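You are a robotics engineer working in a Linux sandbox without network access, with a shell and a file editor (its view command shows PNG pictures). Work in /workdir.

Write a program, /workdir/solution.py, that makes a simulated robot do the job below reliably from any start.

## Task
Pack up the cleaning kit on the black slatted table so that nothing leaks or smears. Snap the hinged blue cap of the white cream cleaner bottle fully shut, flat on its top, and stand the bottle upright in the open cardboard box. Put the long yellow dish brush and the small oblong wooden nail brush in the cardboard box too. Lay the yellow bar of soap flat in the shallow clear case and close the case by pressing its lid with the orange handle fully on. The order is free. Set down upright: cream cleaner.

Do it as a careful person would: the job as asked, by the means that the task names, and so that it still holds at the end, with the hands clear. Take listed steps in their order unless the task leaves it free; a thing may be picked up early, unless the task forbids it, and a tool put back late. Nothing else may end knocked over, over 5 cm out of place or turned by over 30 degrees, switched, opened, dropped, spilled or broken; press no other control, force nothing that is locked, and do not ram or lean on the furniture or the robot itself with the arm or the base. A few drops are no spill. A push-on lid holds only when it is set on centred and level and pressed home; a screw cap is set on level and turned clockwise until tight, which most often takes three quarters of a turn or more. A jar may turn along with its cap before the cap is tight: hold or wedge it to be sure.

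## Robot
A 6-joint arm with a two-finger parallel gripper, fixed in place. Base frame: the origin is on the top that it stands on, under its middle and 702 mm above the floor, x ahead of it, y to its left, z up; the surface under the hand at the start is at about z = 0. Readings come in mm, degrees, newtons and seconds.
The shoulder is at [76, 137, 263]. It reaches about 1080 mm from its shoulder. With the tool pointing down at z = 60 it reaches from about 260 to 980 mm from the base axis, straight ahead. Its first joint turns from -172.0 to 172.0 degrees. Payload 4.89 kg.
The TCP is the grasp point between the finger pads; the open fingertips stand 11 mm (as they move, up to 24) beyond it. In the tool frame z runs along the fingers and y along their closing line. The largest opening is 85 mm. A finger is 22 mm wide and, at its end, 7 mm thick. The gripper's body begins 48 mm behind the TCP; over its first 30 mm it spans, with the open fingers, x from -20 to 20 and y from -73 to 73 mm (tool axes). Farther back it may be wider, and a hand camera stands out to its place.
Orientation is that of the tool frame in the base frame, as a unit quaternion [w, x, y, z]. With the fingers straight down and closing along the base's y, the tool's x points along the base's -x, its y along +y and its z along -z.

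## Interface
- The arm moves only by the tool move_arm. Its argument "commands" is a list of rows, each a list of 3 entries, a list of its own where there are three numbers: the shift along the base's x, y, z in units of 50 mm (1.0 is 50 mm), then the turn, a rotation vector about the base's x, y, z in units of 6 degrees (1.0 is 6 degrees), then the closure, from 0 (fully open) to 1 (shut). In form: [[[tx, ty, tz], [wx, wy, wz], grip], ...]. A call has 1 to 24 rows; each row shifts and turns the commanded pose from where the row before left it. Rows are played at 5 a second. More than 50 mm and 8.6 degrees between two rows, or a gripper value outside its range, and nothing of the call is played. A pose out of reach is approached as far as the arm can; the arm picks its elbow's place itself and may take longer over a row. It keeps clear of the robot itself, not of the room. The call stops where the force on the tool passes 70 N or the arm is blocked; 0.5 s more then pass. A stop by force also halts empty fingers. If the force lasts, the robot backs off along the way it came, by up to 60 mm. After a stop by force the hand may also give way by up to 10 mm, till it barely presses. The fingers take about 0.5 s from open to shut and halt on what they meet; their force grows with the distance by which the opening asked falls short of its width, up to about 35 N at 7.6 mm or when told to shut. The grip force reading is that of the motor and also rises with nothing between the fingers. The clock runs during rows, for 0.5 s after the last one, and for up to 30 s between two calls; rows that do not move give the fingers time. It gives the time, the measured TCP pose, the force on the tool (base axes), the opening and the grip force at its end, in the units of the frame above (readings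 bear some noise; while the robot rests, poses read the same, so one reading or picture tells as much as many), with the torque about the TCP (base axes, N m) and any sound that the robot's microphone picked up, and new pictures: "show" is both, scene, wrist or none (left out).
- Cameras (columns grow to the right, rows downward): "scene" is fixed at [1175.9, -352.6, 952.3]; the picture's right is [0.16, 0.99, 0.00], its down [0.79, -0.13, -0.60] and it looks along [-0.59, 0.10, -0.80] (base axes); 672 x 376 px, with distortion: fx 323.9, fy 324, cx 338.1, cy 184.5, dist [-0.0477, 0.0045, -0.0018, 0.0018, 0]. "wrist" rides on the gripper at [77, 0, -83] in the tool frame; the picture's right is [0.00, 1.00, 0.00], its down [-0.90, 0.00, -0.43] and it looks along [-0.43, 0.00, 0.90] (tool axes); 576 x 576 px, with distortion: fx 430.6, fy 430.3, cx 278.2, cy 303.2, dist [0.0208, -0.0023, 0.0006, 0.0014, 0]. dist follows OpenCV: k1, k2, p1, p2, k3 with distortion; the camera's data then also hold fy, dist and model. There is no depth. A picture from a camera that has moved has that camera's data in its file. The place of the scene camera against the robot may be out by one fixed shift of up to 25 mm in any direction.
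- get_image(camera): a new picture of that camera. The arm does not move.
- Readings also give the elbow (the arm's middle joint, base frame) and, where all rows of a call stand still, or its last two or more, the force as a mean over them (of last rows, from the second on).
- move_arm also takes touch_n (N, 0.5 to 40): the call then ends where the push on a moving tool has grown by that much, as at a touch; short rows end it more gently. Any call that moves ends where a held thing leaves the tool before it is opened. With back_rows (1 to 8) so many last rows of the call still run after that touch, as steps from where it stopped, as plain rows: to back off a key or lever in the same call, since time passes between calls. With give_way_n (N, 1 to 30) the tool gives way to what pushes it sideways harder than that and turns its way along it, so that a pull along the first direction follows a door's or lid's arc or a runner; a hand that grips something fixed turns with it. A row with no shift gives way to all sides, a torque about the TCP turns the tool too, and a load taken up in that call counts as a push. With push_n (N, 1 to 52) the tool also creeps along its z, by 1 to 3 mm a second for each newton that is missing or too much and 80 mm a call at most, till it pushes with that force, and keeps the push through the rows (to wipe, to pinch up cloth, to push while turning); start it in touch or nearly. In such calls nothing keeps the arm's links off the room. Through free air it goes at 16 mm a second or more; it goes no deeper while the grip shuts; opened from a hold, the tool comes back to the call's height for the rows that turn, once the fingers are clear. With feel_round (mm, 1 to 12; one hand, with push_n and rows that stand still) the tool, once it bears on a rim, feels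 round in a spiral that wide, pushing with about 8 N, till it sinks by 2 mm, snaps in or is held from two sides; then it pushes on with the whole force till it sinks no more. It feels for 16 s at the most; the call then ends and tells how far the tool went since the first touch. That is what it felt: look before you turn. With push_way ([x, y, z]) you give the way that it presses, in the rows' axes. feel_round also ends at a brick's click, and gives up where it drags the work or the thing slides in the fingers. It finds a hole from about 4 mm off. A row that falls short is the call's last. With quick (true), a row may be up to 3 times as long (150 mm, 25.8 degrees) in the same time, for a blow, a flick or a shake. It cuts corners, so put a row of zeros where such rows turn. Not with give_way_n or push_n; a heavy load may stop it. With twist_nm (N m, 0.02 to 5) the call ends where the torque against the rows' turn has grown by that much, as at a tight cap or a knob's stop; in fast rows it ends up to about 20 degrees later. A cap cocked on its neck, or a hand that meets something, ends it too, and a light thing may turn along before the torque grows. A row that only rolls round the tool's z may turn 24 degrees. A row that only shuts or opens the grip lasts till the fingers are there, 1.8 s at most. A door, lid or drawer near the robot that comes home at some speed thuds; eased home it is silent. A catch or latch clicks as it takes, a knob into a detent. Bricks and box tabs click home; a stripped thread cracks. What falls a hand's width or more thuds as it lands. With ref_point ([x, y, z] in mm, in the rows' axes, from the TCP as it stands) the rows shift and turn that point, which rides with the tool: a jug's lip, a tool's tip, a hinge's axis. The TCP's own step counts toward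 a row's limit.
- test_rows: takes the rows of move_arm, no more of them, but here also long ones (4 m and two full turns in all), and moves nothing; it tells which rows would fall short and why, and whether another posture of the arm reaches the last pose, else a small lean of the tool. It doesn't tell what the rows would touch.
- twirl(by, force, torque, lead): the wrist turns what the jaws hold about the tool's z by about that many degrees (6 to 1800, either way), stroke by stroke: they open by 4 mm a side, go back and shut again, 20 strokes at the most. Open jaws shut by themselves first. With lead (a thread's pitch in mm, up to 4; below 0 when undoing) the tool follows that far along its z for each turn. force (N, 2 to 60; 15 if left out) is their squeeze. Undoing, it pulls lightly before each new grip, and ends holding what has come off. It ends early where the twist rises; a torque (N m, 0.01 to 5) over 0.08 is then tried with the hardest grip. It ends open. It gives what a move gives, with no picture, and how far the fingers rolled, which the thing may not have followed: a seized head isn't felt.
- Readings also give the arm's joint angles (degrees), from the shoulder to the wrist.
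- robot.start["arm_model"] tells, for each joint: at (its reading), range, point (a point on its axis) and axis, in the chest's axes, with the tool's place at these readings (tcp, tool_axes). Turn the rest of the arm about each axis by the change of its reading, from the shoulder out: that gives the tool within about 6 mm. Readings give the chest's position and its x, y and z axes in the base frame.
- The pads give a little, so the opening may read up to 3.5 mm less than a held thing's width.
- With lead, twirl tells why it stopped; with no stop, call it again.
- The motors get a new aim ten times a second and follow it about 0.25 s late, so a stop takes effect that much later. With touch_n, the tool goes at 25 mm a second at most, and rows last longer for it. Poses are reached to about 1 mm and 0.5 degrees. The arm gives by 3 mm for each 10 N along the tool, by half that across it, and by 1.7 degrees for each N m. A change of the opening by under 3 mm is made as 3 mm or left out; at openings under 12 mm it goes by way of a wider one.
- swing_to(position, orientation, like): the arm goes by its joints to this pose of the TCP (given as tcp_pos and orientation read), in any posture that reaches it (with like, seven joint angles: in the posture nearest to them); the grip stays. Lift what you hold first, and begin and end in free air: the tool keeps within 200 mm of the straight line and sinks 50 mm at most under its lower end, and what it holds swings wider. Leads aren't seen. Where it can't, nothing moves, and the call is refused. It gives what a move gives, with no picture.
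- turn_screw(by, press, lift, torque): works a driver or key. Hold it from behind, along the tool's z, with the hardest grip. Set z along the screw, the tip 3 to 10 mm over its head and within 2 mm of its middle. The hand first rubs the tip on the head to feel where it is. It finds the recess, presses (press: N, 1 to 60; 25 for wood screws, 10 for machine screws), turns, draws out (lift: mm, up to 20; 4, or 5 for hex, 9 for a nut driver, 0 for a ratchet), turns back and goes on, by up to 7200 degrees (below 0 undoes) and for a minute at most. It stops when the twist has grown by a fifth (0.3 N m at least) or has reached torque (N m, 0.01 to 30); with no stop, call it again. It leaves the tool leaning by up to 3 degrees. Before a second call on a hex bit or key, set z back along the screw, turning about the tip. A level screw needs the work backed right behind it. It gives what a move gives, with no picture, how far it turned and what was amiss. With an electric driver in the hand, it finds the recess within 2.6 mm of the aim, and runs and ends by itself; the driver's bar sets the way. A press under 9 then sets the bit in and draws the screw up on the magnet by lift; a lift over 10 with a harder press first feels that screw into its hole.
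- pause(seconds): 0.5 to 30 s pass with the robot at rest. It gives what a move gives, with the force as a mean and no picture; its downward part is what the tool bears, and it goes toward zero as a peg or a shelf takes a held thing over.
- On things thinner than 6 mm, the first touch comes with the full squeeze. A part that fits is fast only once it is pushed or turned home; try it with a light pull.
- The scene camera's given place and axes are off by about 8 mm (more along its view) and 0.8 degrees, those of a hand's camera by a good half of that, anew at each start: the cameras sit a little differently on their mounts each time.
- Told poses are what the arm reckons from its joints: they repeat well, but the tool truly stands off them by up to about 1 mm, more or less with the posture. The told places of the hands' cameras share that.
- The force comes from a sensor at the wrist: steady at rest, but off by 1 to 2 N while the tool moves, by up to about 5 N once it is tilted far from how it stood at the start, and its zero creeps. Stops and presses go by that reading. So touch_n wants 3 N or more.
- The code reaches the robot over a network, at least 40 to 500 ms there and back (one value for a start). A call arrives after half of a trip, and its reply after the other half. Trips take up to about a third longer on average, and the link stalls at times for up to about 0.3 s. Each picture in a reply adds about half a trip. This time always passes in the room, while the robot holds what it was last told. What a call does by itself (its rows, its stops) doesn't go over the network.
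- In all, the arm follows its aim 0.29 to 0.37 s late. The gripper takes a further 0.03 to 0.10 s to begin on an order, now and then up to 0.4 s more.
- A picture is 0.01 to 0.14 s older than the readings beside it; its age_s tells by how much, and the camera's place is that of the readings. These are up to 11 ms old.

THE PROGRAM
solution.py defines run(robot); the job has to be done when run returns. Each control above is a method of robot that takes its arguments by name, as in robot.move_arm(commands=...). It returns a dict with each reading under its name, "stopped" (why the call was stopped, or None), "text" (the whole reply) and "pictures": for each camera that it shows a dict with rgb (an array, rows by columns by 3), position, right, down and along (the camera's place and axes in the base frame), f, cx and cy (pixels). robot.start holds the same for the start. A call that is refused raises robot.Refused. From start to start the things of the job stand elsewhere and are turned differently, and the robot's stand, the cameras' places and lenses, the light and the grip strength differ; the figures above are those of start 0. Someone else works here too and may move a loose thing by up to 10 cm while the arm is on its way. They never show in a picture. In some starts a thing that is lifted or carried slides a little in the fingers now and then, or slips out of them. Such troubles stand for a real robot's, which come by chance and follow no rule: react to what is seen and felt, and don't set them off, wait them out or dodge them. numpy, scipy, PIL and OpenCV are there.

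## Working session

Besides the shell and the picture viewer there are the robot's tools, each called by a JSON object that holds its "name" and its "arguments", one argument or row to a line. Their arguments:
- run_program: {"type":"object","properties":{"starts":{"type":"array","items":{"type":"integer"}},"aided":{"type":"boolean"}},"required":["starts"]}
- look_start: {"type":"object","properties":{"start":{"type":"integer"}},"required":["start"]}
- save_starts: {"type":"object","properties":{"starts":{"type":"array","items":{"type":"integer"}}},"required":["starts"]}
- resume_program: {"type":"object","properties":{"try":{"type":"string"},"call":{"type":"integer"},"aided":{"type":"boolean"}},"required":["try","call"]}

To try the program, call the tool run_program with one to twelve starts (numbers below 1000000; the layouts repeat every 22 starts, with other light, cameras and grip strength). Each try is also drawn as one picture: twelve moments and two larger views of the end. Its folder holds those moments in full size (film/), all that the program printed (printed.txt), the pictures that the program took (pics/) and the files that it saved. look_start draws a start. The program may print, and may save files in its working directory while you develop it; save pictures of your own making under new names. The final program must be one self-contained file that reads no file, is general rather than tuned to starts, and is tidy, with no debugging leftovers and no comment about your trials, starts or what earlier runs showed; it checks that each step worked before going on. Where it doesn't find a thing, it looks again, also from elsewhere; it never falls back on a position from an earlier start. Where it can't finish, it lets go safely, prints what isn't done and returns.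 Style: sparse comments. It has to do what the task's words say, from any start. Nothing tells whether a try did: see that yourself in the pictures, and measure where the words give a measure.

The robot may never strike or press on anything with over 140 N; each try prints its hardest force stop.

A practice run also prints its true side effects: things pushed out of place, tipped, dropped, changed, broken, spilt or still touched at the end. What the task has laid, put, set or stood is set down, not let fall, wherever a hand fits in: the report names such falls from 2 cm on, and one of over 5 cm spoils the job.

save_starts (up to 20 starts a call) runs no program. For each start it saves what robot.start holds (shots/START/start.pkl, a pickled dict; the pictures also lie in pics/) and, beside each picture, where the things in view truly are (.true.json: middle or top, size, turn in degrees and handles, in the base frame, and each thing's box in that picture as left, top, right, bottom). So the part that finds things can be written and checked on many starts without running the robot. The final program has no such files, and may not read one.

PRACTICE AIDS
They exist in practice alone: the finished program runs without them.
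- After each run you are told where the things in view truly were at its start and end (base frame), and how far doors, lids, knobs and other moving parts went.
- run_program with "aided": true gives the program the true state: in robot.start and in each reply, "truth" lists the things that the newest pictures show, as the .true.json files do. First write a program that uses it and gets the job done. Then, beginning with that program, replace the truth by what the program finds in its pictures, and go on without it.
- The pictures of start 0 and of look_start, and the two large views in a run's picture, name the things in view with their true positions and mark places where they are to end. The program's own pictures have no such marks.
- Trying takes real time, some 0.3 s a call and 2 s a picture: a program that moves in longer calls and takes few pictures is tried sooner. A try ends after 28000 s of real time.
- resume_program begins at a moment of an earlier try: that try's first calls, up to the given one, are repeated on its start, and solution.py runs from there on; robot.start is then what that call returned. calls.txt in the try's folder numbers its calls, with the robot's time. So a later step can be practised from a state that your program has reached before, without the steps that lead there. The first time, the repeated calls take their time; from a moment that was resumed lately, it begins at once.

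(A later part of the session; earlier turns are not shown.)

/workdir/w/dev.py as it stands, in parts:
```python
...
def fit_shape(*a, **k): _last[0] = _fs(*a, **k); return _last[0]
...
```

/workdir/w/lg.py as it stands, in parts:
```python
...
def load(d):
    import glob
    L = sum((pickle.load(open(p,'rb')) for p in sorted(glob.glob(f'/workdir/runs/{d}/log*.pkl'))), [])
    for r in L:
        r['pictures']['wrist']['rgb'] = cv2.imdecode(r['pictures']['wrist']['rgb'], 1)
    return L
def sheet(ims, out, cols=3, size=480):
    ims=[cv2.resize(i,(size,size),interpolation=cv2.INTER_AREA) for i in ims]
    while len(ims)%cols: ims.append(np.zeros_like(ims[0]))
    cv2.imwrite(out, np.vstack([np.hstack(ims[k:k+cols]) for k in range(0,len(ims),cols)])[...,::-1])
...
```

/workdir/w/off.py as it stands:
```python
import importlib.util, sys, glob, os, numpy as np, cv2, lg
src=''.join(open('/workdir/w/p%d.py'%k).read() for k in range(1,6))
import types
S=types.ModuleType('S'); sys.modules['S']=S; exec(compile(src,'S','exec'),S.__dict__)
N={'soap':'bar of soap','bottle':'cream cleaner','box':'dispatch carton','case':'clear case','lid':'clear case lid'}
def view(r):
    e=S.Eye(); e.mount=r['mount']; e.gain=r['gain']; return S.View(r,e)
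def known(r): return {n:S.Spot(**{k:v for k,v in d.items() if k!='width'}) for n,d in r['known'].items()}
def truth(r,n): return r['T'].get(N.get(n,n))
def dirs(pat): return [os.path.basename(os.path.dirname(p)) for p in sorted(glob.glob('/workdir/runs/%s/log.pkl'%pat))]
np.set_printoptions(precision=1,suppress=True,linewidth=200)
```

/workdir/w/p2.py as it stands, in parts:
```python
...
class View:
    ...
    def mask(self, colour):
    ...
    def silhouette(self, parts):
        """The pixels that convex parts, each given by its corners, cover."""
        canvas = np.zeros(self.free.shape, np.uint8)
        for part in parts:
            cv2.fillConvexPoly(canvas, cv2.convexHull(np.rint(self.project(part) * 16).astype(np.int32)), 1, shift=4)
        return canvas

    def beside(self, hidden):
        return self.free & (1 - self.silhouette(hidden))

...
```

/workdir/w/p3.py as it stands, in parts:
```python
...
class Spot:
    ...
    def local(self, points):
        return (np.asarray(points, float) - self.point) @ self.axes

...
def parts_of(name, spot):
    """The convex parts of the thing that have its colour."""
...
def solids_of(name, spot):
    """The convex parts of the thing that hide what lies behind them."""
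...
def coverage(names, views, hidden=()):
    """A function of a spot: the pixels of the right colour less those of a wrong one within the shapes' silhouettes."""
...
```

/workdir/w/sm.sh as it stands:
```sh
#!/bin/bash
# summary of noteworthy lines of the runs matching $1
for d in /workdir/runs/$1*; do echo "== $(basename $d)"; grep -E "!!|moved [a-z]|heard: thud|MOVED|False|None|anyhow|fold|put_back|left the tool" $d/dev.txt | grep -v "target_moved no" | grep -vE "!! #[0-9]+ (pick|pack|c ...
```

{"name": "run_program", "arguments": {
  "starts": [23,24,25,26,27,28,29,30,31,35],
  "aided": true
}}

```text
start 23: the program ran to its end; ended at 481 s after 186 calls; force stops 0; side effects: none; picture: runs/023_start23/film.png
truly, at the start (base frame, mm): cream cleaner flip lid middle [498.0, -34.0, 224.0], turned to 110.0 degrees (shut 0.0, open 150.0); cream cleaner middle [522.0, -54.0, 103.0], turned 50.0 degrees; carton top [821.0, -11.0, 6.0], turned -50.0 degrees; dish brush middle [257.0, -232.0, 20.0], turned -45.0 degrees; dispatch carton middle [820.0, -14.0, 65.0], turned -50.0 degrees; nail brush middle [534.0, -180.0, 17.0], turned 48.0 degrees; bar of soap middle [366.0, -223.0, 15.0], turned -66.0 degrees; clear case top [709.0, -274.0, 4.0], turned -52.0 degrees; clear case middle [709.0, -274.0, 17.0], turned -52.0 degrees
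truly, at the end (base frame, mm): cream cleaner flip lid middle [752.0, -5.0, 216.0], turned to -0.0 degrees (shut 0.0, open 150.0); cream cleaner middle [753.0, -4.0, 109.0], turned -53.0 degrees; carton top [821.0, -11.0, 6.0], turned -50.0 degrees; dish brush middle [828.0, 17.0, 26.0], turned -37.0 degrees; dispatch carton middle [820.0, -14.0, 65.0], turned -50.0 degrees; nail brush middle [845.0, -94.0, 23.0], turned -95.0 degrees; bar of soap middle [709.0, -274.0, 19.0], turned -82.0 degrees; clear case top [709.0, -274.0, 4.0], turned -52.0 degrees; clear case middle [709.0, -274.0, 17.0], turned -52.0 degrees; clear case lid middle [707.0, -275.0, 35.0], turned -52.0 degrees; case handle middle [695.0, -285.0, 43.0], turned to 0.4 degrees (shut 0.0, open 180.0)
truly, parts that move: cream cleaner flip lid turns from 0 (shut) to 150 (open) degrees: 110 at the start, -0 to 110 on the way, -0 at the end; case handle turns from 0 (shut) to 180 (open) degrees: -0 at the start, -0 to 0.6 on the way, 0.4 at the end
The cleaning kit is packed.

start 24: the program ran to its end; ended at 657 s after 254 calls; force stops 0; side effects: none; picture: runs/023_start24/film.png
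truly, at the start (base frame, mm): cream cleaner flip lid middle [494.0, 4.0, 224.0], turned to 110.0 degrees (shut 0.0, open 150.0); cream cleaner middle [473.0, 26.0, 103.0], turned -138.0 degrees; carton top [782.0, -41.0, 6.0], turned 134.0 degrees; dish brush middle [189.0, -276.0, 20.0], turned -82.0 degrees; dispatch carton middle [783.0, -37.0, 65.0], turned 134.0 degrees; nail brush middle [378.0, -526.0, 17.0], turned 47.0 degrees; bar of soap middle [477.0, -266.0, 15.0], turned 131.0 degrees; clear case top [714.0, -324.0, 4.0], turned -29.0 degrees; clear case middle [714.0, -324.0, 17.0], turned -29.0 degrees; flat brush sleeve middle [338.0, 55.0, 8.0]
truly, at the end (base frame, mm): cream cleaner flip lid middle [741.0, -65.0, 216.0], turned to -0.0 degrees (shut 0.0, open 150.0); cream cleaner middle [741.0, -65.0, 109.0], turned 134.0 degrees; carton top [782.0, -41.0, 6.0], turned 134.0 degrees; dish brush middle [791.0, -15.0, 26.0], turned -33.0 degrees; dispatch carton middle [783.0, -37.0, 65.0], turned 134.0 degrees; nail brush middle [812.0, -122.0, 23.0], turned -91.0 degrees; bar of soap middle [712.0, -324.0, 19.0], turned 122.0 degrees; clear case top [714.0, -325.0, 4.0], turned -29.0 degrees; clear case middle [714.0, -325.0, 17.0], turned -29.0 degrees; clear case lid middle [713.0, -326.0, 35.0], turned -29.0 degrees; case handle middle [705.0, -340.0, 43.0], turned to 0.3 degrees (shut 0.0, open 180.0); utensil crock middle [1047.0, -240.0, 80.0], turned -45.0 degrees
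truly, parts that move: cream cleaner flip lid turns from 0 (shut) to 150 (open) degrees: 110 at the start, -0 to 110 on the way, -0 at the end; case handle turns from 0 (shut) to 180 (open) degrees: -0 at the start, -0 to 0.4 on the way, 0.3 at the end
Setback in standing the bottle in the box: the box is not where it was
Setback in standing the bottle in the box: the box is not where it was
The cleaning kit is packed.

start 25: the program ran to its end; ended at 455 s after 180 calls; force stops 0; side effects: none; picture: runs/023_start25/film.png
truly, at the start (base frame, mm): cream cleaner flip lid middle [480.0, -19.0, 224.0], turned to 110.0 degrees (shut 0.0, open 150.0); cream cleaner middle [501.0, 3.0, 103.0], turned 136.0 degrees; carton top [808.0, -11.0, 6.0], turned 137.0 degrees; dish brush middle [267.0, -276.0, 19.0], turned 153.0 degrees; dispatch carton middle [808.0, -8.0, 65.0], turned 137.0 degrees; nail brush middle [569.0, -139.0, 17.0], turned -176.0 degrees; bar of soap middle [349.0, -184.0, 15.0], turned -72.0 degrees; clear case top [740.0, -329.0, 4.0], turned 167.0 degrees; clear case middle [740.0, -329.0, 17.0], turned 167.0 degrees
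truly, at the end (base frame, mm): cream cleaner flip lid middle [749.0, -22.0, 216.0], turned to -0.0 degrees (shut 0.0, open 150.0); cream cleaner middle [748.0, -23.0, 109.0], turned 141.0 degrees; carton top [808.0, -11.0, 6.0], turned 137.0 degrees; dish brush middle [839.0, 4.0, 26.0], turned 147.0 degrees; dispatch carton middle [808.0, -8.0, 65.0], turned 137.0 degrees; nail brush middle [848.0, -82.0, 23.0], turned 158.0 degrees; bar of soap middle [741.0, -327.0, 19.0], turned -43.0 degrees; clear case top [740.0, -329.0, 4.0], turned 167.0 degrees; clear case middle [740.0, -329.0, 17.0], turned 167.0 degrees; clear case lid middle [740.0, -331.0, 35.0], turned -13.0 degrees; case handle middle [737.0, -347.0, 43.0], turned to 0.5 degrees (shut 0.0, open 180.0); utensil crock middle [1082.0, -205.0, 80.0], turned -45.0 degrees
truly, parts that move: cream cleaner flip lid turns from 0 (shut) to 150 (open) degrees: 110 at the start, -0 to 110 on the way, -0 at the end; case handle turns from 0 (shut) to 180 (open) degrees: -0 at the start, -0 to 0.6 on the way, 0.5 at the end
The cleaning kit is packed.

start 26: the program ran to its end; ended at 587 s after 250 calls; force stops 0; side effects: none; picture: runs/023_start26/film.png
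truly, at the start (base frame, mm): cream cleaner flip lid middle [543.0, 9.0, 224.0], turned to 110.0 degrees (shut 0.0, open 150.0); cream cleaner middle [520.0, 30.0, 103.0], turned -132.0 degrees; carton top [824.0, -85.0, 6.0], turned -54.0 degrees; dish brush middle [267.0, -404.0, 20.0], turned 139.0 degrees; dispatch carton middle [823.0, -89.0, 65.0], turned -54.0 degrees; nail brush middle [437.0, -143.0, 17.0], turned -66.0 degrees; bar of soap middle [331.0, -264.0, 15.0], turned 44.0 degrees; clear case top [649.0, -305.0, 4.0], turned 158.0 degrees; clear case middle [649.0, -305.0, 17.0], turned 158.0 degrees
truly, at the end (base frame, mm): cream cleaner flip lid middle [767.0, -65.0, 216.0], turned to -0.0 degrees (shut 0.0, open 150.0); cream cleaner middle [767.0, -65.0, 109.0], turned 158.0 degrees; carton top [824.0, -85.0, 6.0], turned -54.0 degrees; dish brush middle [853.0, -64.0, 26.0], turned 134.0 degrees; dispatch carton middle [823.0, -88.0, 65.0], turned -54.0 degrees; nail brush middle [850.0, -161.0, 23.0], turned -33.0 degrees; bar of soap middle [647.0, -303.0, 19.0], turned 8.0 degrees; clear case top [649.0, -304.0, 4.0], turned 158.0 degrees; clear case middle [649.0, -304.0, 17.0], turned 158.0 degrees; clear case lid middle [648.0, -306.0, 35.0], turned -22.0 degrees; case handle middle [642.0, -321.0, 43.0], turned to 0.4 degrees (shut 0.0, open 180.0); utensil crock middle [1047.0, -240.0, 80.0], turned -45.0 degrees
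truly, parts that move: cream cleaner flip lid turns from 0 (shut) to 150 (open) degrees: 110 at the start, -0 to 110 on the way, -0 at the end; case handle turns from 0 (shut) to 180 (open) degrees: -0 at the start, -0 to 1 on the way, 0.4 at the end
Setback in packing the dish brush: the box is not where it was
Setback in packing the dish brush: the box is not where it was
The cleaning kit is packed.

start 27: the program ran to its end; ended at 480 s after 201 calls; force stops 0; side effects: none; picture: runs/023_start27/film.png
truly, at the start (base frame, mm): cream cleaner flip lid middle [463.0, -43.0, 224.0], turned to 110.0 degrees (shut 0.0, open 150.0); cream cleaner middle [438.0, -60.0, 103.0], turned -56.0 degrees; carton top [765.0, 6.0, 6.0], turned 146.0 degrees; dish brush middle [245.0, -386.0, 20.0], turned 180.0 degrees; dispatch carton middle [765.0, 9.0, 65.0], turned 146.0 degrees; nail brush middle [582.0, -248.0, 17.0], turned 73.0 degrees; bar of soap middle [465.0, -296.0, 15.0], turned -130.0 degrees; clear case top [710.0, -374.0, 4.0], turned 64.0 degrees; clear case middle [710.0, -374.0, 17.0], turned 64.0 degrees
truly, at the end (base frame, mm): cream cleaner flip lid middle [681.0, 11.0, 216.0], turned to -0.0 degrees (shut 0.0, open 150.0); cream cleaner middle [681.0, 11.0, 109.0], turned -33.0 degrees; carton top [765.0, 6.0, 6.0], turned 146.0 degrees; dish brush middle [765.0, 34.0, 26.0], turned -27.0 degrees; dispatch carton middle [765.0, 9.0, 65.0], turned 146.0 degrees; nail brush middle [811.0, -71.0, 24.0], turned -79.0 degrees; bar of soap middle [714.0, -380.0, 19.0], turned -147.0 degrees; clear case top [712.0, -380.0, 4.0], turned 63.0 degrees; clear case middle [712.0, -380.0, 17.0], turned 63.0 degrees
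truly, parts that move: cream cleaner flip lid turns from 0 (shut) to 150 (open) degrees: 110 at the start, -0 to 110 on the way, -0 at the end; case handle turns from 0 (shut) to 180 (open) degrees: -0 at the start, -0 to 0.4 on the way, 0.3 at the end
Setback in packing the nail brush: it slipped out of the fingers
The cleaning kit is packed.

start 28: the program ran to its end; ended at 770 s after 302 calls; force stops 0; side effects: none; picture: runs/023_start28/film.png
truly, at the start (base frame, mm): cream cleaner flip lid middle [559.0, -4.0, 224.0], turned to 110.0 degrees (shut 0.0, open 150.0); cream cleaner middle [540.0, 20.0, 103.0], turned -142.0 degrees; carton top [806.0, -85.0, 6.0], turned -45.0 degrees; dish brush middle [280.0, -393.0, 20.0], turned -53.0 degrees; dispatch carton middle [806.0, -88.0, 65.0], turned -45.0 degrees; nail brush middle [423.0, -112.0, 17.0], turned 28.0 degrees; bar of soap middle [372.0, -259.0, 15.0], turned -155.0 degrees; clear case top [635.0, -345.0, 4.0], turned 151.0 degrees; clear case middle [635.0, -345.0, 17.0], turned 151.0 degrees
truly, at the end (base frame, mm): cream cleaner flip lid middle [760.0, -63.0, 216.0], turned to -0.0 degrees (shut 0.0, open 150.0); cream cleaner middle [761.0, -64.0, 109.0], turned -134.0 degrees; carton top [806.0, -84.0, 6.0], turned -45.0 degrees; dish brush middle [832.0, -41.0, 19.0], turned -45.0 degrees; dispatch carton middle [806.0, -88.0, 65.0], turned -45.0 degrees; nail brush middle [847.0, -157.0, 23.0], turned -22.0 degrees; bar of soap middle [636.0, -347.0, 19.0], turned -179.0 degrees; clear case top [635.0, -346.0, 4.0], turned 150.0 degrees; clear case middle [635.0, -346.0, 17.0], turned 150.0 degrees; utensil crock middle [1047.0, -240.0, 80.0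], turned -45.0 degrees; clear case lid middle [634.0, -348.0, 35.0], turned -29.0 degrees; case handle middle [626.0, -362.0, 43.0], turned to 0.4 degrees (shut 0.0, open 180.0)
truly, parts that move: cream cleaner flip lid turns from 0 (shut) to 150 (open) degrees: 110 at the start, -0 to 110 on the way, -0 at the end; case handle turns from 0 (shut) to 180 (open) degrees: -0 at the start, -0 to 7.2 on the way, 0.4 at the end
Setback in packing the dish brush: it slipped out of the fingers
Setback in packing the dish brush: the dish brush is not where it was
Setback in packing the dish brush: the dish brush is not where it was
Setback in packing the dish brush: it slipped out of the fingers
Setback in packing the dish brush: the dish brush is not where it was
The cleaning kit is packed.

start 29: the program ran to its end; ended at 468 s after 203 calls; force stops 0; side effects: none; picture: runs/023_start29/film.png
truly, at the start (base frame, mm): cream cleaner flip lid middle [518.0, 89.0, 224.0], turned to 110.0 degrees (shut 0.0, open 150.0); cream cleaner middle [549.0, 86.0, 103.0], turned 84.0 degrees; carton top [793.0, -13.0, 6.0], turned -39.0 degrees; dish brush middle [344.0, -372.0, 20.0], turned -112.0 degrees; dispatch carton middle [793.0, -16.0, 65.0], turned -39.0 degrees; nail brush middle [647.0, -412.0, 17.0], turned 148.0 degrees; bar of soap middle [452.0, -214.0, 15.0], turned 141.0 degrees; clear case top [707.0, -283.0, 4.0], turned -45.0 degrees; clear case middle [707.0, -283.0, 17.0], turned -45.0 degrees; flat brush middle [376.0, 92.0, 13.0], turned 34.0 degrees; flat brush sleeve middle [373.0, 91.0, 8.0]
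truly, at the end (base frame, mm): cream cleaner flip lid middle [744.0, -36.0, 216.0], turned to -0.0 degrees (shut 0.0, open 150.0); cream cleaner middle [744.0, -37.0, 109.0], turned 138.0 degrees; carton top [793.0, -13.0, 6.0], turned -39.0 degrees; dish brush middle [801.0, 15.0, 26.0], turned -28.0 degrees; dispatch carton middle [793.0, -16.0, 65.0], turned -39.0 degrees; nail brush middle [841.0, -80.0, 23.0], turned 164.0 degrees; bar of soap middle [707.0, -282.0, 19.0], turned 165.0 degrees; clear case top [706.0, -284.0, 4.0], turned -45.0 degrees; clear case middle [706.0, -284.0, 17.0], turned -45.0 degrees; clear case lid middle [705.0, -285.0, 35.0], turned -45.0 degrees; case handle middle [694.0, -297.0, 43.0], turned to 0.4 degrees (shut 0.0, open 180.0); utensil crock middle [1082.0, -205.0, 80.0], turned -45.0 degrees
truly, parts that move: cream cleaner flip lid turns from 0 (shut) to 150 (open) degrees: 110 at the start, -0 to 110 on the way, -0 at the end; case handle turns from 0 (shut) to 180 (open) degrees: -0 at the start, -0 to 0.4 on the way, 0.4 at the end
Setback in packing the dish brush: the dish brush is not where it was
The cleaning kit is packed.

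start 30: the program ran to its end; ended at 963 s after 397 calls; force stops 0; side effects: none; picture: runs/023_start30/film.png
truly, at the start (base frame, mm): cream cleaner flip lid middle [389.0, 5.0, 224.0], turned to 110.0 degrees (shut 0.0, open 150.0); cream cleaner middle [393.0, -25.0, 103.0], turned 7.0 degrees; carton top [763.0, -19.0, 6.0], turned 128.0 degrees; dish brush middle [166.0, -373.0, 20.0], turned 141.0 degrees; dispatch carton middle [764.0, -15.0, 65.0], turned 128.0 degrees; nail brush middle [356.0, -281.0, 17.0], turned 54.0 degrees; bar of soap middle [496.0, -174.0, 15.0], turned 72.0 degrees; clear case top [672.0, -318.0, 4.0], turned -45.0 degrees; clear case middle [672.0, -318.0, 17.0], turned -45.0 degrees
truly, at the end (base frame, mm): cream cleaner flip lid middle [726.0, 31.0, 216.0], turned to -0.0 degrees (shut 0.0, open 150.0); cream cleaner middle [726.0, 31.0, 109.0], turned 3.0 degrees; carton top [763.0, -19.0, 6.0], turned 128.0 degrees; dish brush middle [174.0, -379.0, 19.0], turned 141.0 degrees; dispatch carton middle [764.0, -15.0, 65.0], turned 128.0 degrees; nail brush middle [794.0, -94.0, 23.0], turned -29.0 degrees; bar of soap middle [672.0, -316.0, 19.0], turned 105.0 degrees; clear case top [672.0, -317.0, 4.0], turned -45.0 degrees; clear case middle [672.0, -317.0, 17.0], turned -45.0 degrees
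truly, parts that move: cream cleaner flip lid turns from 0 (shut) to 150 (open) degrees: 110 at the start, -0 to 110 on the way, -0 at the end; case handle turns from 0 (shut) to 180 (open) degrees: -0 at the start, -0 to 21 on the way, 0.3 at the end
Setback in packing the dish brush: it slipped out of the fingers
Setback in packing the dish brush: the box is not where it was
Setback in packing the dish brush: the box is not where it was
Setback in closing the case: the lid has tipped in the fingers
Setback in packing the dish brush: there is no room to move the dish brush
Setback in packing the dish brush: there is no room to move the dish brush
Setback in packing the dish brush: there is no room to move the dish brush
Setback in packing the dish brush: there is no room to move the dish brush
Setback in packing the dish brush: there is no room to move the dish brush
Setback in packing the dish brush: there is no room to move the dish brush
Setback in packing the dish brush: there is no room to move the dish brush
Setback in packing the dish brush: there is no room to move the dish brush
Setback in packing the dish brush: there is no room to move the dish brush
Not done: packing the dish brush

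start 31: the program ran to its end; ended at 611 s after 249 calls; force stops 0; side effects: none; picture: runs/023_start31/film.png
truly, at the start (base frame, mm): cream cleaner flip lid middle [570.0, -40.0, 224.0], turned to 110.0 degrees (shut 0.0, open 150.0); cream cleaner middle [598.0, -29.0, 103.0], turned 111.0 degrees; carton top [806.0, -155.0, 6.0], turned -45.0 degrees; dish brush middle [181.0, -376.0, 20.0], turned 82.0 degrees; dispatch carton middle [806.0, -159.0, 65.0], turned -45.0 degrees; nail brush middle [450.0, -377.0, 17.0], turned 140.0 degrees; bar of soap middle [448.0, -203.0, 15.0], turned -39.0 degrees; clear case top [679.0, -332.0, 4.0], turned -43.0 degrees; clear case middle [679.0, -332.0, 17.0], turned -43.0 degrees; shoe brush sleeve middle [498.0, 178.0, 12.0]; laundry brush sleeve middle [362.0, 94.0, 16.0]
truly, at the end (base frame, mm): cream cleaner flip lid middle [750.0, -162.0, 216.0], turned to -0.0 degrees (shut 0.0, open 150.0); cream cleaner middle [750.0, -162.0, 109.0], turned 136.0 degrees; carton top [806.0, -155.0, 6.0], turned -45.0 degrees; dish brush middle [836.0, -132.0, 26.0], turned 139.0 degrees; dispatch carton middle [806.0, -159.0, 65.0], turned -45.0 degrees; nail brush middle [845.0, -227.0, 23.0], turned 158.0 degrees; bar of soap middle [678.0, -333.0, 19.0], turned -14.0 degrees; clear case top [679.0, -332.0, 4.0], turned -44.0 degrees; clear case middle [679.0, -332.0, 17.0], turned -44.0 degrees; clear case lid middle [678.0, -334.0, 35.0], turned -44.0 degrees; case handle middle [667.0, -345.0, 43.0], turned to 0.4 degrees (shut 0.0, open 180.0); utensil crock middle [1047.0, -311.0, 80.0], turned -45.0 degrees
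truly, parts that move: cream cleaner flip lid turns from 0 (shut) to 150 (open) degrees: 110 at the start, -0 to 110 on the way, -0 at the end; case handle turns from 0 (shut) to 180 (open) degrees: -0 at the start, -0 to 0.6 on the way, 0.4 at the end
Setback in packing the dish brush: the box is not where it was
Setback in packing the dish brush: the box is not where it was
The cleaning kit is packed.

start 35: the program ran to its end; ended at 587 s after 263 calls; force stops 0; side effects: none; picture: runs/023_start35/film.png
truly, at the start (base frame, mm): cream cleaner flip lid middle [695.0, -46.0, 224.0], turned to 110.0 degrees (shut 0.0, open 150.0); cream cleaner middle [722.0, -60.0, 103.0], turned 62.0 degrees; carton top [994.0, -113.0, 6.0], turned -42.0 degrees; dish brush middle [287.0, -345.0, 20.0], turned -170.0 degrees; dispatch carton middle [993.0, -117.0, 65.0], turned -42.0 degrees; nail brush middle [400.0, -521.0, 17.0], turned 100.0 degrees; bar of soap middle [580.0, -309.0, 15.0], turned 20.0 degrees; clear case top [859.0, -340.0, 4.0], turned -37.0 degrees; clear case middle [859.0, -340.0, 17.0], turned -37.0 degrees; laundry brush middle [505.0, 96.0, 36.0], turned 50.0 degrees; laundry brush sleeve middle [503.0, 94.0, 16.0]; flat brush sleeve middle [479.0, -15.0, 8.0]; ladle sleeve middle [475.0, 160.0, 9.0]; sauce ladle sleeve middle [377.0, -25.0, 7.0]
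truly, at the end (base frame, mm): cream cleaner flip lid middle [897.0, -95.0, 216.0], turned to -0.0 degrees (shut 0.0, open 150.0); cream cleaner middle [897.0, -95.0, 109.0], turned 139.0 degrees; carton top [993.0, -114.0, 6.0], turned -42.0 degrees; dish brush middle [1008.0, -81.0, 26.0], turned 140.0 degrees; dispatch carton middle [993.0, -117.0, 65.0], turned -42.0 degrees; nail brush middle [1014.0, -179.0, 23.0], turned 3.0 degrees; bar of soap middle [859.0, -341.0, 19.0], turned -7.0 degrees; clear case top [859.0, -340.0, 4.0], turned -37.0 degrees; clear case middle [859.0, -340.0, 17.0], turned -37.0 degrees; utensil crock middle [1188.0, -311.0, 80.0], turned -45.0 degrees
truly, parts that move: cream cleaner flip lid turns from 0 (shut) to 150 (open) degrees: 110 at the start, -0 to 110 on the way, -0 at the end; case handle turns from 0 (shut) to 180 (open) degrees: -0 at the start, -0 to -0 on the way, -0 at the end
Setback in closing the case: there is no free way
Setback in closing the case: there is no free way
Setback in closing the case: there is no free way
Setback in closing the case: there is no free way
Setback in closing the case: there is no free way
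Setback in closing the case: there is no free way
Setback in closing the case: there is no free way
Setback in closing the case: there is no free way
Setback in closing the case: there is no free way
Setback in closing the case: there is no free way
Setback in closing the case: there is no free way
Setback in closing the case: there is no free way
Not done: closing the case
```

```bash
cd /workdir/w; ./sm.sh 023 175 17
```

```text
== 023_start23
== 023_start24
#90 t266 target_moved MOVED
  !! #90 bring [] the box is not where it was
#101 t292 put_back ok
#113 t317 search_anyhow bottle (472.7 26.7 0.0 y129.1 p0 r0 sw0 s0.91) err[-0.3  0.7  0. ] T[473.0, 26.0, 103.0] y-138.0 t0 cap-0.0
#125 t348 target_moved MOVED
  !! #125 bring [] the box is not where it was
#136 t373 put_back ok
#148 t398 search_anyhow bottle (473.2 26.5 0.0 y134.9 p0 r0 sw0 s0.91) err[-0.8  0.5  0. ] T[474.0, 26.0, 103.0] y-135.0 t0 cap0.0
#160 t430 target_moved MOVED
== 023_start25
      moved nail brush [848.0, -83.0, 26.0] -> [848.0, -82.0, 23.0] 159.0 158.0 t 0 tcp [849.6 -81.3  35.9]
      moved dish brush [836.0, 3.0, 37.0] -> [839.0, 4.0, 26.0] 141.0 147.0 t 4 tcp [816.4  10.5  52. ]
== 023_start26
      moved nail brush [849.0, -162.0, 26.0] -> [850.0, -161.0, 23.0] -32.0 -33.0 t 0 tcp [ 851.3 -160.5   36.2]
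#65 t172 target_moved MOVED
  !! #65 bring [] the box is not where it was
#76 t195 put_back ok
#88 t222 search_anyhow dish brush (268.7 -403.7 0.0 y139.1 p0 r0 sw0 s0.99) err[0.7 0.3 0. ] T[268.0, -404.0, 20.0] y139.0 t0
#98 t251 target_moved MOVED
  !! #98 bring [] the box is not where it was
#109 t274 put_back ok
#121 t300 search_anyhow dish brush (268.0 -405.6 0.0 y138.9 p0 r0 sw0 s0.99) err[0.  0.4 0. ] T[268.0, -406.0, 20.0] y139.0 t0
#133 t332 target_moved MOVED
      moved dish brush [853.0, -65.0, 30.0] -> [853.0, -64.0, 26.0] 132.0 134.0 t 4 tcp [843.3 -61.   43. ]
== 023_start27
      moved clear case [710.0, -374.0, 17.0] -> [712.0, -379.0, 17.0] 64.0 63.0 t 0 tcp [ 714.6 -165.4  214.8]
      #41 ['heard: thud'] stopped in row 18: the held thing left the tool; the command [ 714.6 -165.4  214.8] open 0.0
  !! #41 bring [] it slipped out of the fingers
#51 t139 search_anyhow nail brush (689.2 -149.7 20.3 y56.9 p-4 r78 sw0 s0.97) err[-4. -2.  6.] T[707.0, -157.0, 18.0] y56.0 t90
== 023_start28
      moved nail brush [847.0, -158.0, 26.0] -> [847.0, -157.0, 23.0] -22.0 -22.0 t 0 tcp [ 847.2 -155.2   38.1]
      #64 [] stopped in row 9: the held thing left the tool; the commande [ 285.  -401.1  232.7] open 0.0
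  !! #64 bring [] it slipped out of the fingers
#74 t201 search_anyhow dish brush (185.3 -331.9 4.3 y109.5 p1 r-75 sw0 s0.71) err[ 1.1  7.8 -2.4] T[166.0, -346.0, 12.0] y-70.0 t142
#77 t214 search_anyhow dish brush (185.9 -333.1 7.4 y-55.2 p-1 r86 sw0 s0.74) err[ 3.5  1.5 -3.3] T[166.0, -346.0, 12.0] y-70.0 t142
#80 t229 search_anyhow dish brush (185.0 -330.8 4.7 y-55.2 p0 r81 sw0 s0.72) err[ 2.7  4.  -4.2] T[166.0, -346.0, 12.0] y-70.0 t142
#88 t248 still_there dish brush False d=[22.3 -0.2] dyaw -0.0 s0.72 err[ 2.7  4.  -4.2]
  !! #88 grasp ['dish brush'] the dish brush is not where it was
#101 t280 search_anyhow dish brush (185.6 -332.3 5.7 y108.5 p-1 r-82 sw0 s0.71) err[ 0.8  7.4 -3.5] T[166.0, -346.0, 12.0] y-70.0 t142
#108 t297 still_there dish brush False d=[16.   0.3] dyaw 0.5 s0.61 err[ 0.8  7.4 -3.5]
  !! #108 grasp ['dish brush'] the dish brush is not where it was
      moved bar of soap [636.0, -348.0, 19.0] -> [636.0, -347.0, 25.0] -179.0 -179.0 t 1 tcp [ 623.2 -368.7   67.4]
      moved clear case [635.0, -346.0, 17.0] -> [635.0, -345.0, 23.0] 151.0 150.0 t 1 tcp [ 623.2 -368.7   67.4]
      moved bar of soap [636.0, -347.0, 25.0] -> [636.0, -347.0, 19.0] -179.0 -179.0 t 0 tcp [ 623.  -369.    61.1]
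      moved clear case [635.0, -345.0, 23.0] -> [635.0, -346.0, 17.0] 150.0 150.0 t 0 tcp [ 623.  -369.    61.1]
#234 t586 search_anyhow dish brush (185.7 -330.7 6.6 y-55.3 p0 r82 sw0 s0.73) err[ 3.4  4.1 -2.7] T[166.0, -346.0, 12.0] y-70.0 t142
      moved dish brush [166.0, -346.0, 12.0] -> [163.0, -347.0, 13.0] -70.0 -66.0 t 134 tcp [ 157.3 -330.7   27.6]
== 023_start29
      moved nail brush [840.0, -81.0, 26.0] -> [841.0, -80.0, 23.0] 164.0 164.0 t 0 tcp [841.  -79.3  35.9]
      moved dish brush [344.0, -372.0, 20.0] -> [398.0, -396.0, 20.0] -112.0 -106.0 t 2 tcp [ 339.5 -380.2   44.6]
#64 t168 still_there dish brush False d=[48.  23.6] dyaw -8.0 s0.00 err[-54.9  25.1   0. ]
  !! #64 grasp ['dish brush'] the dish brush is not where it was
== 023_start30
      #57 [] stopped in row 5: the held thing left the tool; the commande [ 159.3 -366.1   70.6] open 0.0
#67 t191 search_anyhow dish brush (170.7 -376.1 0.0 y141.0 p0 r0 sw0 s0.97) err[0.7 0.9 1. ] T[170.0, -377.0, 19.0] y141.0 t3
#80 t225 target_moved MOVED
  !! #80 bring [] the box is not where it was
#91 t249 put_back ok
#103 t278 search_anyhow dish brush (169.5 -374.3 0.0 y141.1 p0 r0 sw0 s0.98) err[0.5 0.7 0. ] T[169.0, -375.0, 20.0] y141.0 t4
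#116 t311 target_moved MOVED
  !! #116 bring [] the box is not where it was
#127 t335 put_back ok
  !! #197 bring [] the lid has tipped in the fingers
#206 t519 put_back ok
#217 t539 search_anyhow lid (565.7 -579.9 13.5 y-44.7 p1 r-4 sw22 s0.94) err[ 2.3  1.8 -0.5] T[563.0, -582.0, 7.0] y-45.0 t4 piv[565.0, -580.0, 14.0] h21.0
#223 t568 search_anyhow lid (565.5 -579.3 13.3 y-44.8 p1 r-4 sw22 s0.95) err[ 2.1  2.4 -0.7] T[563.0, -582.0, 7.0] y-45.0 t4 piv[565.0, -580.0, 14.0] h21.0
#228 t587 fold_handle T[562.0, -583.0, 7.0] y-45.0 t4 piv[564.0, -581.0, 14.0] h-0.0
#232 t598 search_anyhow lid (565.1 -580.1 14.1 y-44.9 p0 r-4 sw-5 s0.88) err[2.7 2.6 0.1] T[562.0, -583.0, 7.0] y-45.0 t4 piv[564.0, -581.0, 14.0] h-0.0
#285 t703 search_anyhow dish brush (175.0 -378.0 0.0 y141.4 p0 r0 sw0 s0.98) err[1. 1. 1.] T[174.0, -379.0, 19.0] y141.0 t3
#297 t733 search_anyhow dish brush (175.2 -378.2 0.0 y141.5 p0 r0 sw0 s0.98) err[1.2 0.8 1. ] T[174.0, -379.0, 19.0] y141.0 t3
== 023_start31
      moved nail brush [844.0, -228.0, 26.0] -> [845.0, -227.0, 23.0] 158.0 158.0 t 0 tcp [ 846.6 -226.    36.7]
#65 t180 target_moved MOVED
  !! #65 bring [] the box is not where it was
#76 t207 put_back ok
#88 t236 search_anyhow dish brush (182.5 -377.2 0.0 y82.8 p0 r0 sw0 s0.98) err[ 0.5 -0.2  0. ] T[182.0, -377.0, 20.0] y83.0 t0
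#98 t265 target_moved MOVED
  !! #98 bring [] the box is not where it was
#109 t290 put_back ok
#121 t320 search_anyhow dish brush (180.6 -380.2 0.0 y82.2 p0 r0 sw0 s0.98) err[ 0.6 -1.2  0. ] T[180.0, -379.0, 20.0] y82.0 t0
#133 t352 target_moved MOVED
      moved dish brush [834.0, -133.0, 32.0] -> [836.0, -132.0, 26.0] 136.0 139.0 t 4 tcp [ 820.7 -125.9   45.5]
== 023_start35
      moved nail brush [1014.0, -175.0, 26.0] -> [1014.0, -179.0, 23.0] 3.0 3.0 t 0 tcp [1023.6 -167.4   39.4]
      moved dish brush [1009.0, -79.0, 29.0] -> [1008.0, -80.0, 26.0] 138.0 140.0 t 4 tcp [998.4 -76.1  39.9]
```

```bash
cd /workdir/w; cat > t13.py <<'E'
from off import *
ims=[]
for d,c in (('023_start24',90),('023_start26',65),('023_start30',80),('023_start31',65)):
    for r in lg.load(d):
        if r['call']==c:
            v=view(r); K=known(r); im=v.rgb.copy(); box=K['box']
            hid=[p for n,s in K.items() if n not in ('box',) for p in S.solids_of(n,s)]
            now=S.fit_shape('box',[v],[box],hid,x=20,y=20); cov=S.coverage(['box'],[v],hid)
            print(d,box.local(now.point),cov(now),cov(box),r['tcp_pos'])
            m=np.dstack([v.mask('brown')*200,v.mask('brown')*140,(1-v.beside(hid))*255]).astype(np.uint8)
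            for s,col in ((box,(0,255,0)),(now,(255,0,0))):
                cs,_=cv2.findContours(v.silhouette(S.parts_of('box',s)),0,1); cv2.drawContours(im,cs,-1,col,2); cv2.drawContours(m,cs,-1,col,2)
            ims+= [im,m]
lg.sheet(ims[0::2]+ims[1::2],'sheet.png',4,340)
E
python t13.py; grep -A12 "soap DONE" ../runs/023_start35/dev.txt | cut -c1-170
```

```text
023_start24 [ -0.4 -18.    0. ] 43134.434362311025 37146.60160239513 [715.6, -37.3, 375.6]
023_start26 [77.5 34.7  0. ] 66703.62993111397 56320.656089386575 [828.8, -54.5, 234.2]
023_start30 [85.7 29.4  0. ] 74928.049390137 66704.89946100258 [775.4, 17.5, 234.9]
023_start31 [99.  14.6  0. ] 74830.62958726115 65537.11183997363 [813.8, -116.2, 233.8]
#124 t337 pack soap DONE T[859.0, -341.0, 19.0] y-7.0 t0
#126 t353 search case (858.2 -340.3 0.0 y143.2 p0 r0 sw0 s0.63) err[-0.8 -0.3  0. ] 
#127 t355 search soap (858.4 -341.2 4.0 y172.9 p0 r0 sw0 s0.97) err[-0.6 -0.2  0. ] 
  !! #127 close_case [] there is no free way
#136 t369 search case (857.9 -340.1 0.0 y143.2 p0 r0 sw0 s0.70) err[-1.1 -0.1  0. ] 
#137 t371 search soap (858.6 -341.1 4.0 y173.4 p0 r0 sw0 s0.99) err[-0.4 -0.1  0. ] 
  !! #137 close_case [] there is no free way
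#146 t385 search case (858.3 -340.0 0.0 y143.2 p0 r0 sw0 s0.68) err[-0.7  0.   0. ] 
#147 t388 search soap (858.6 -341.1 4.0 y173.3 p0 r0 sw0 s0.97) err[-0.4 -0.1  0. ] 
  !! #147 close_case [] there is no free way
#156 t401 search bottle (896.3 -94.3 6.0 y48.5 p-0 r-0 sw0 s0.91) err[-0.7  0.7  0. ] 
#158 t407 still_there bottle True d=[-2.1  1.2] dyaw 1.7 s0.96 err[-0.7  0.7  0. ]
#160 t412 still_there bottle True d=[-0.9  0.9] dyaw 2.1 s0.99 err[-0.7  0.7  0. ]
```

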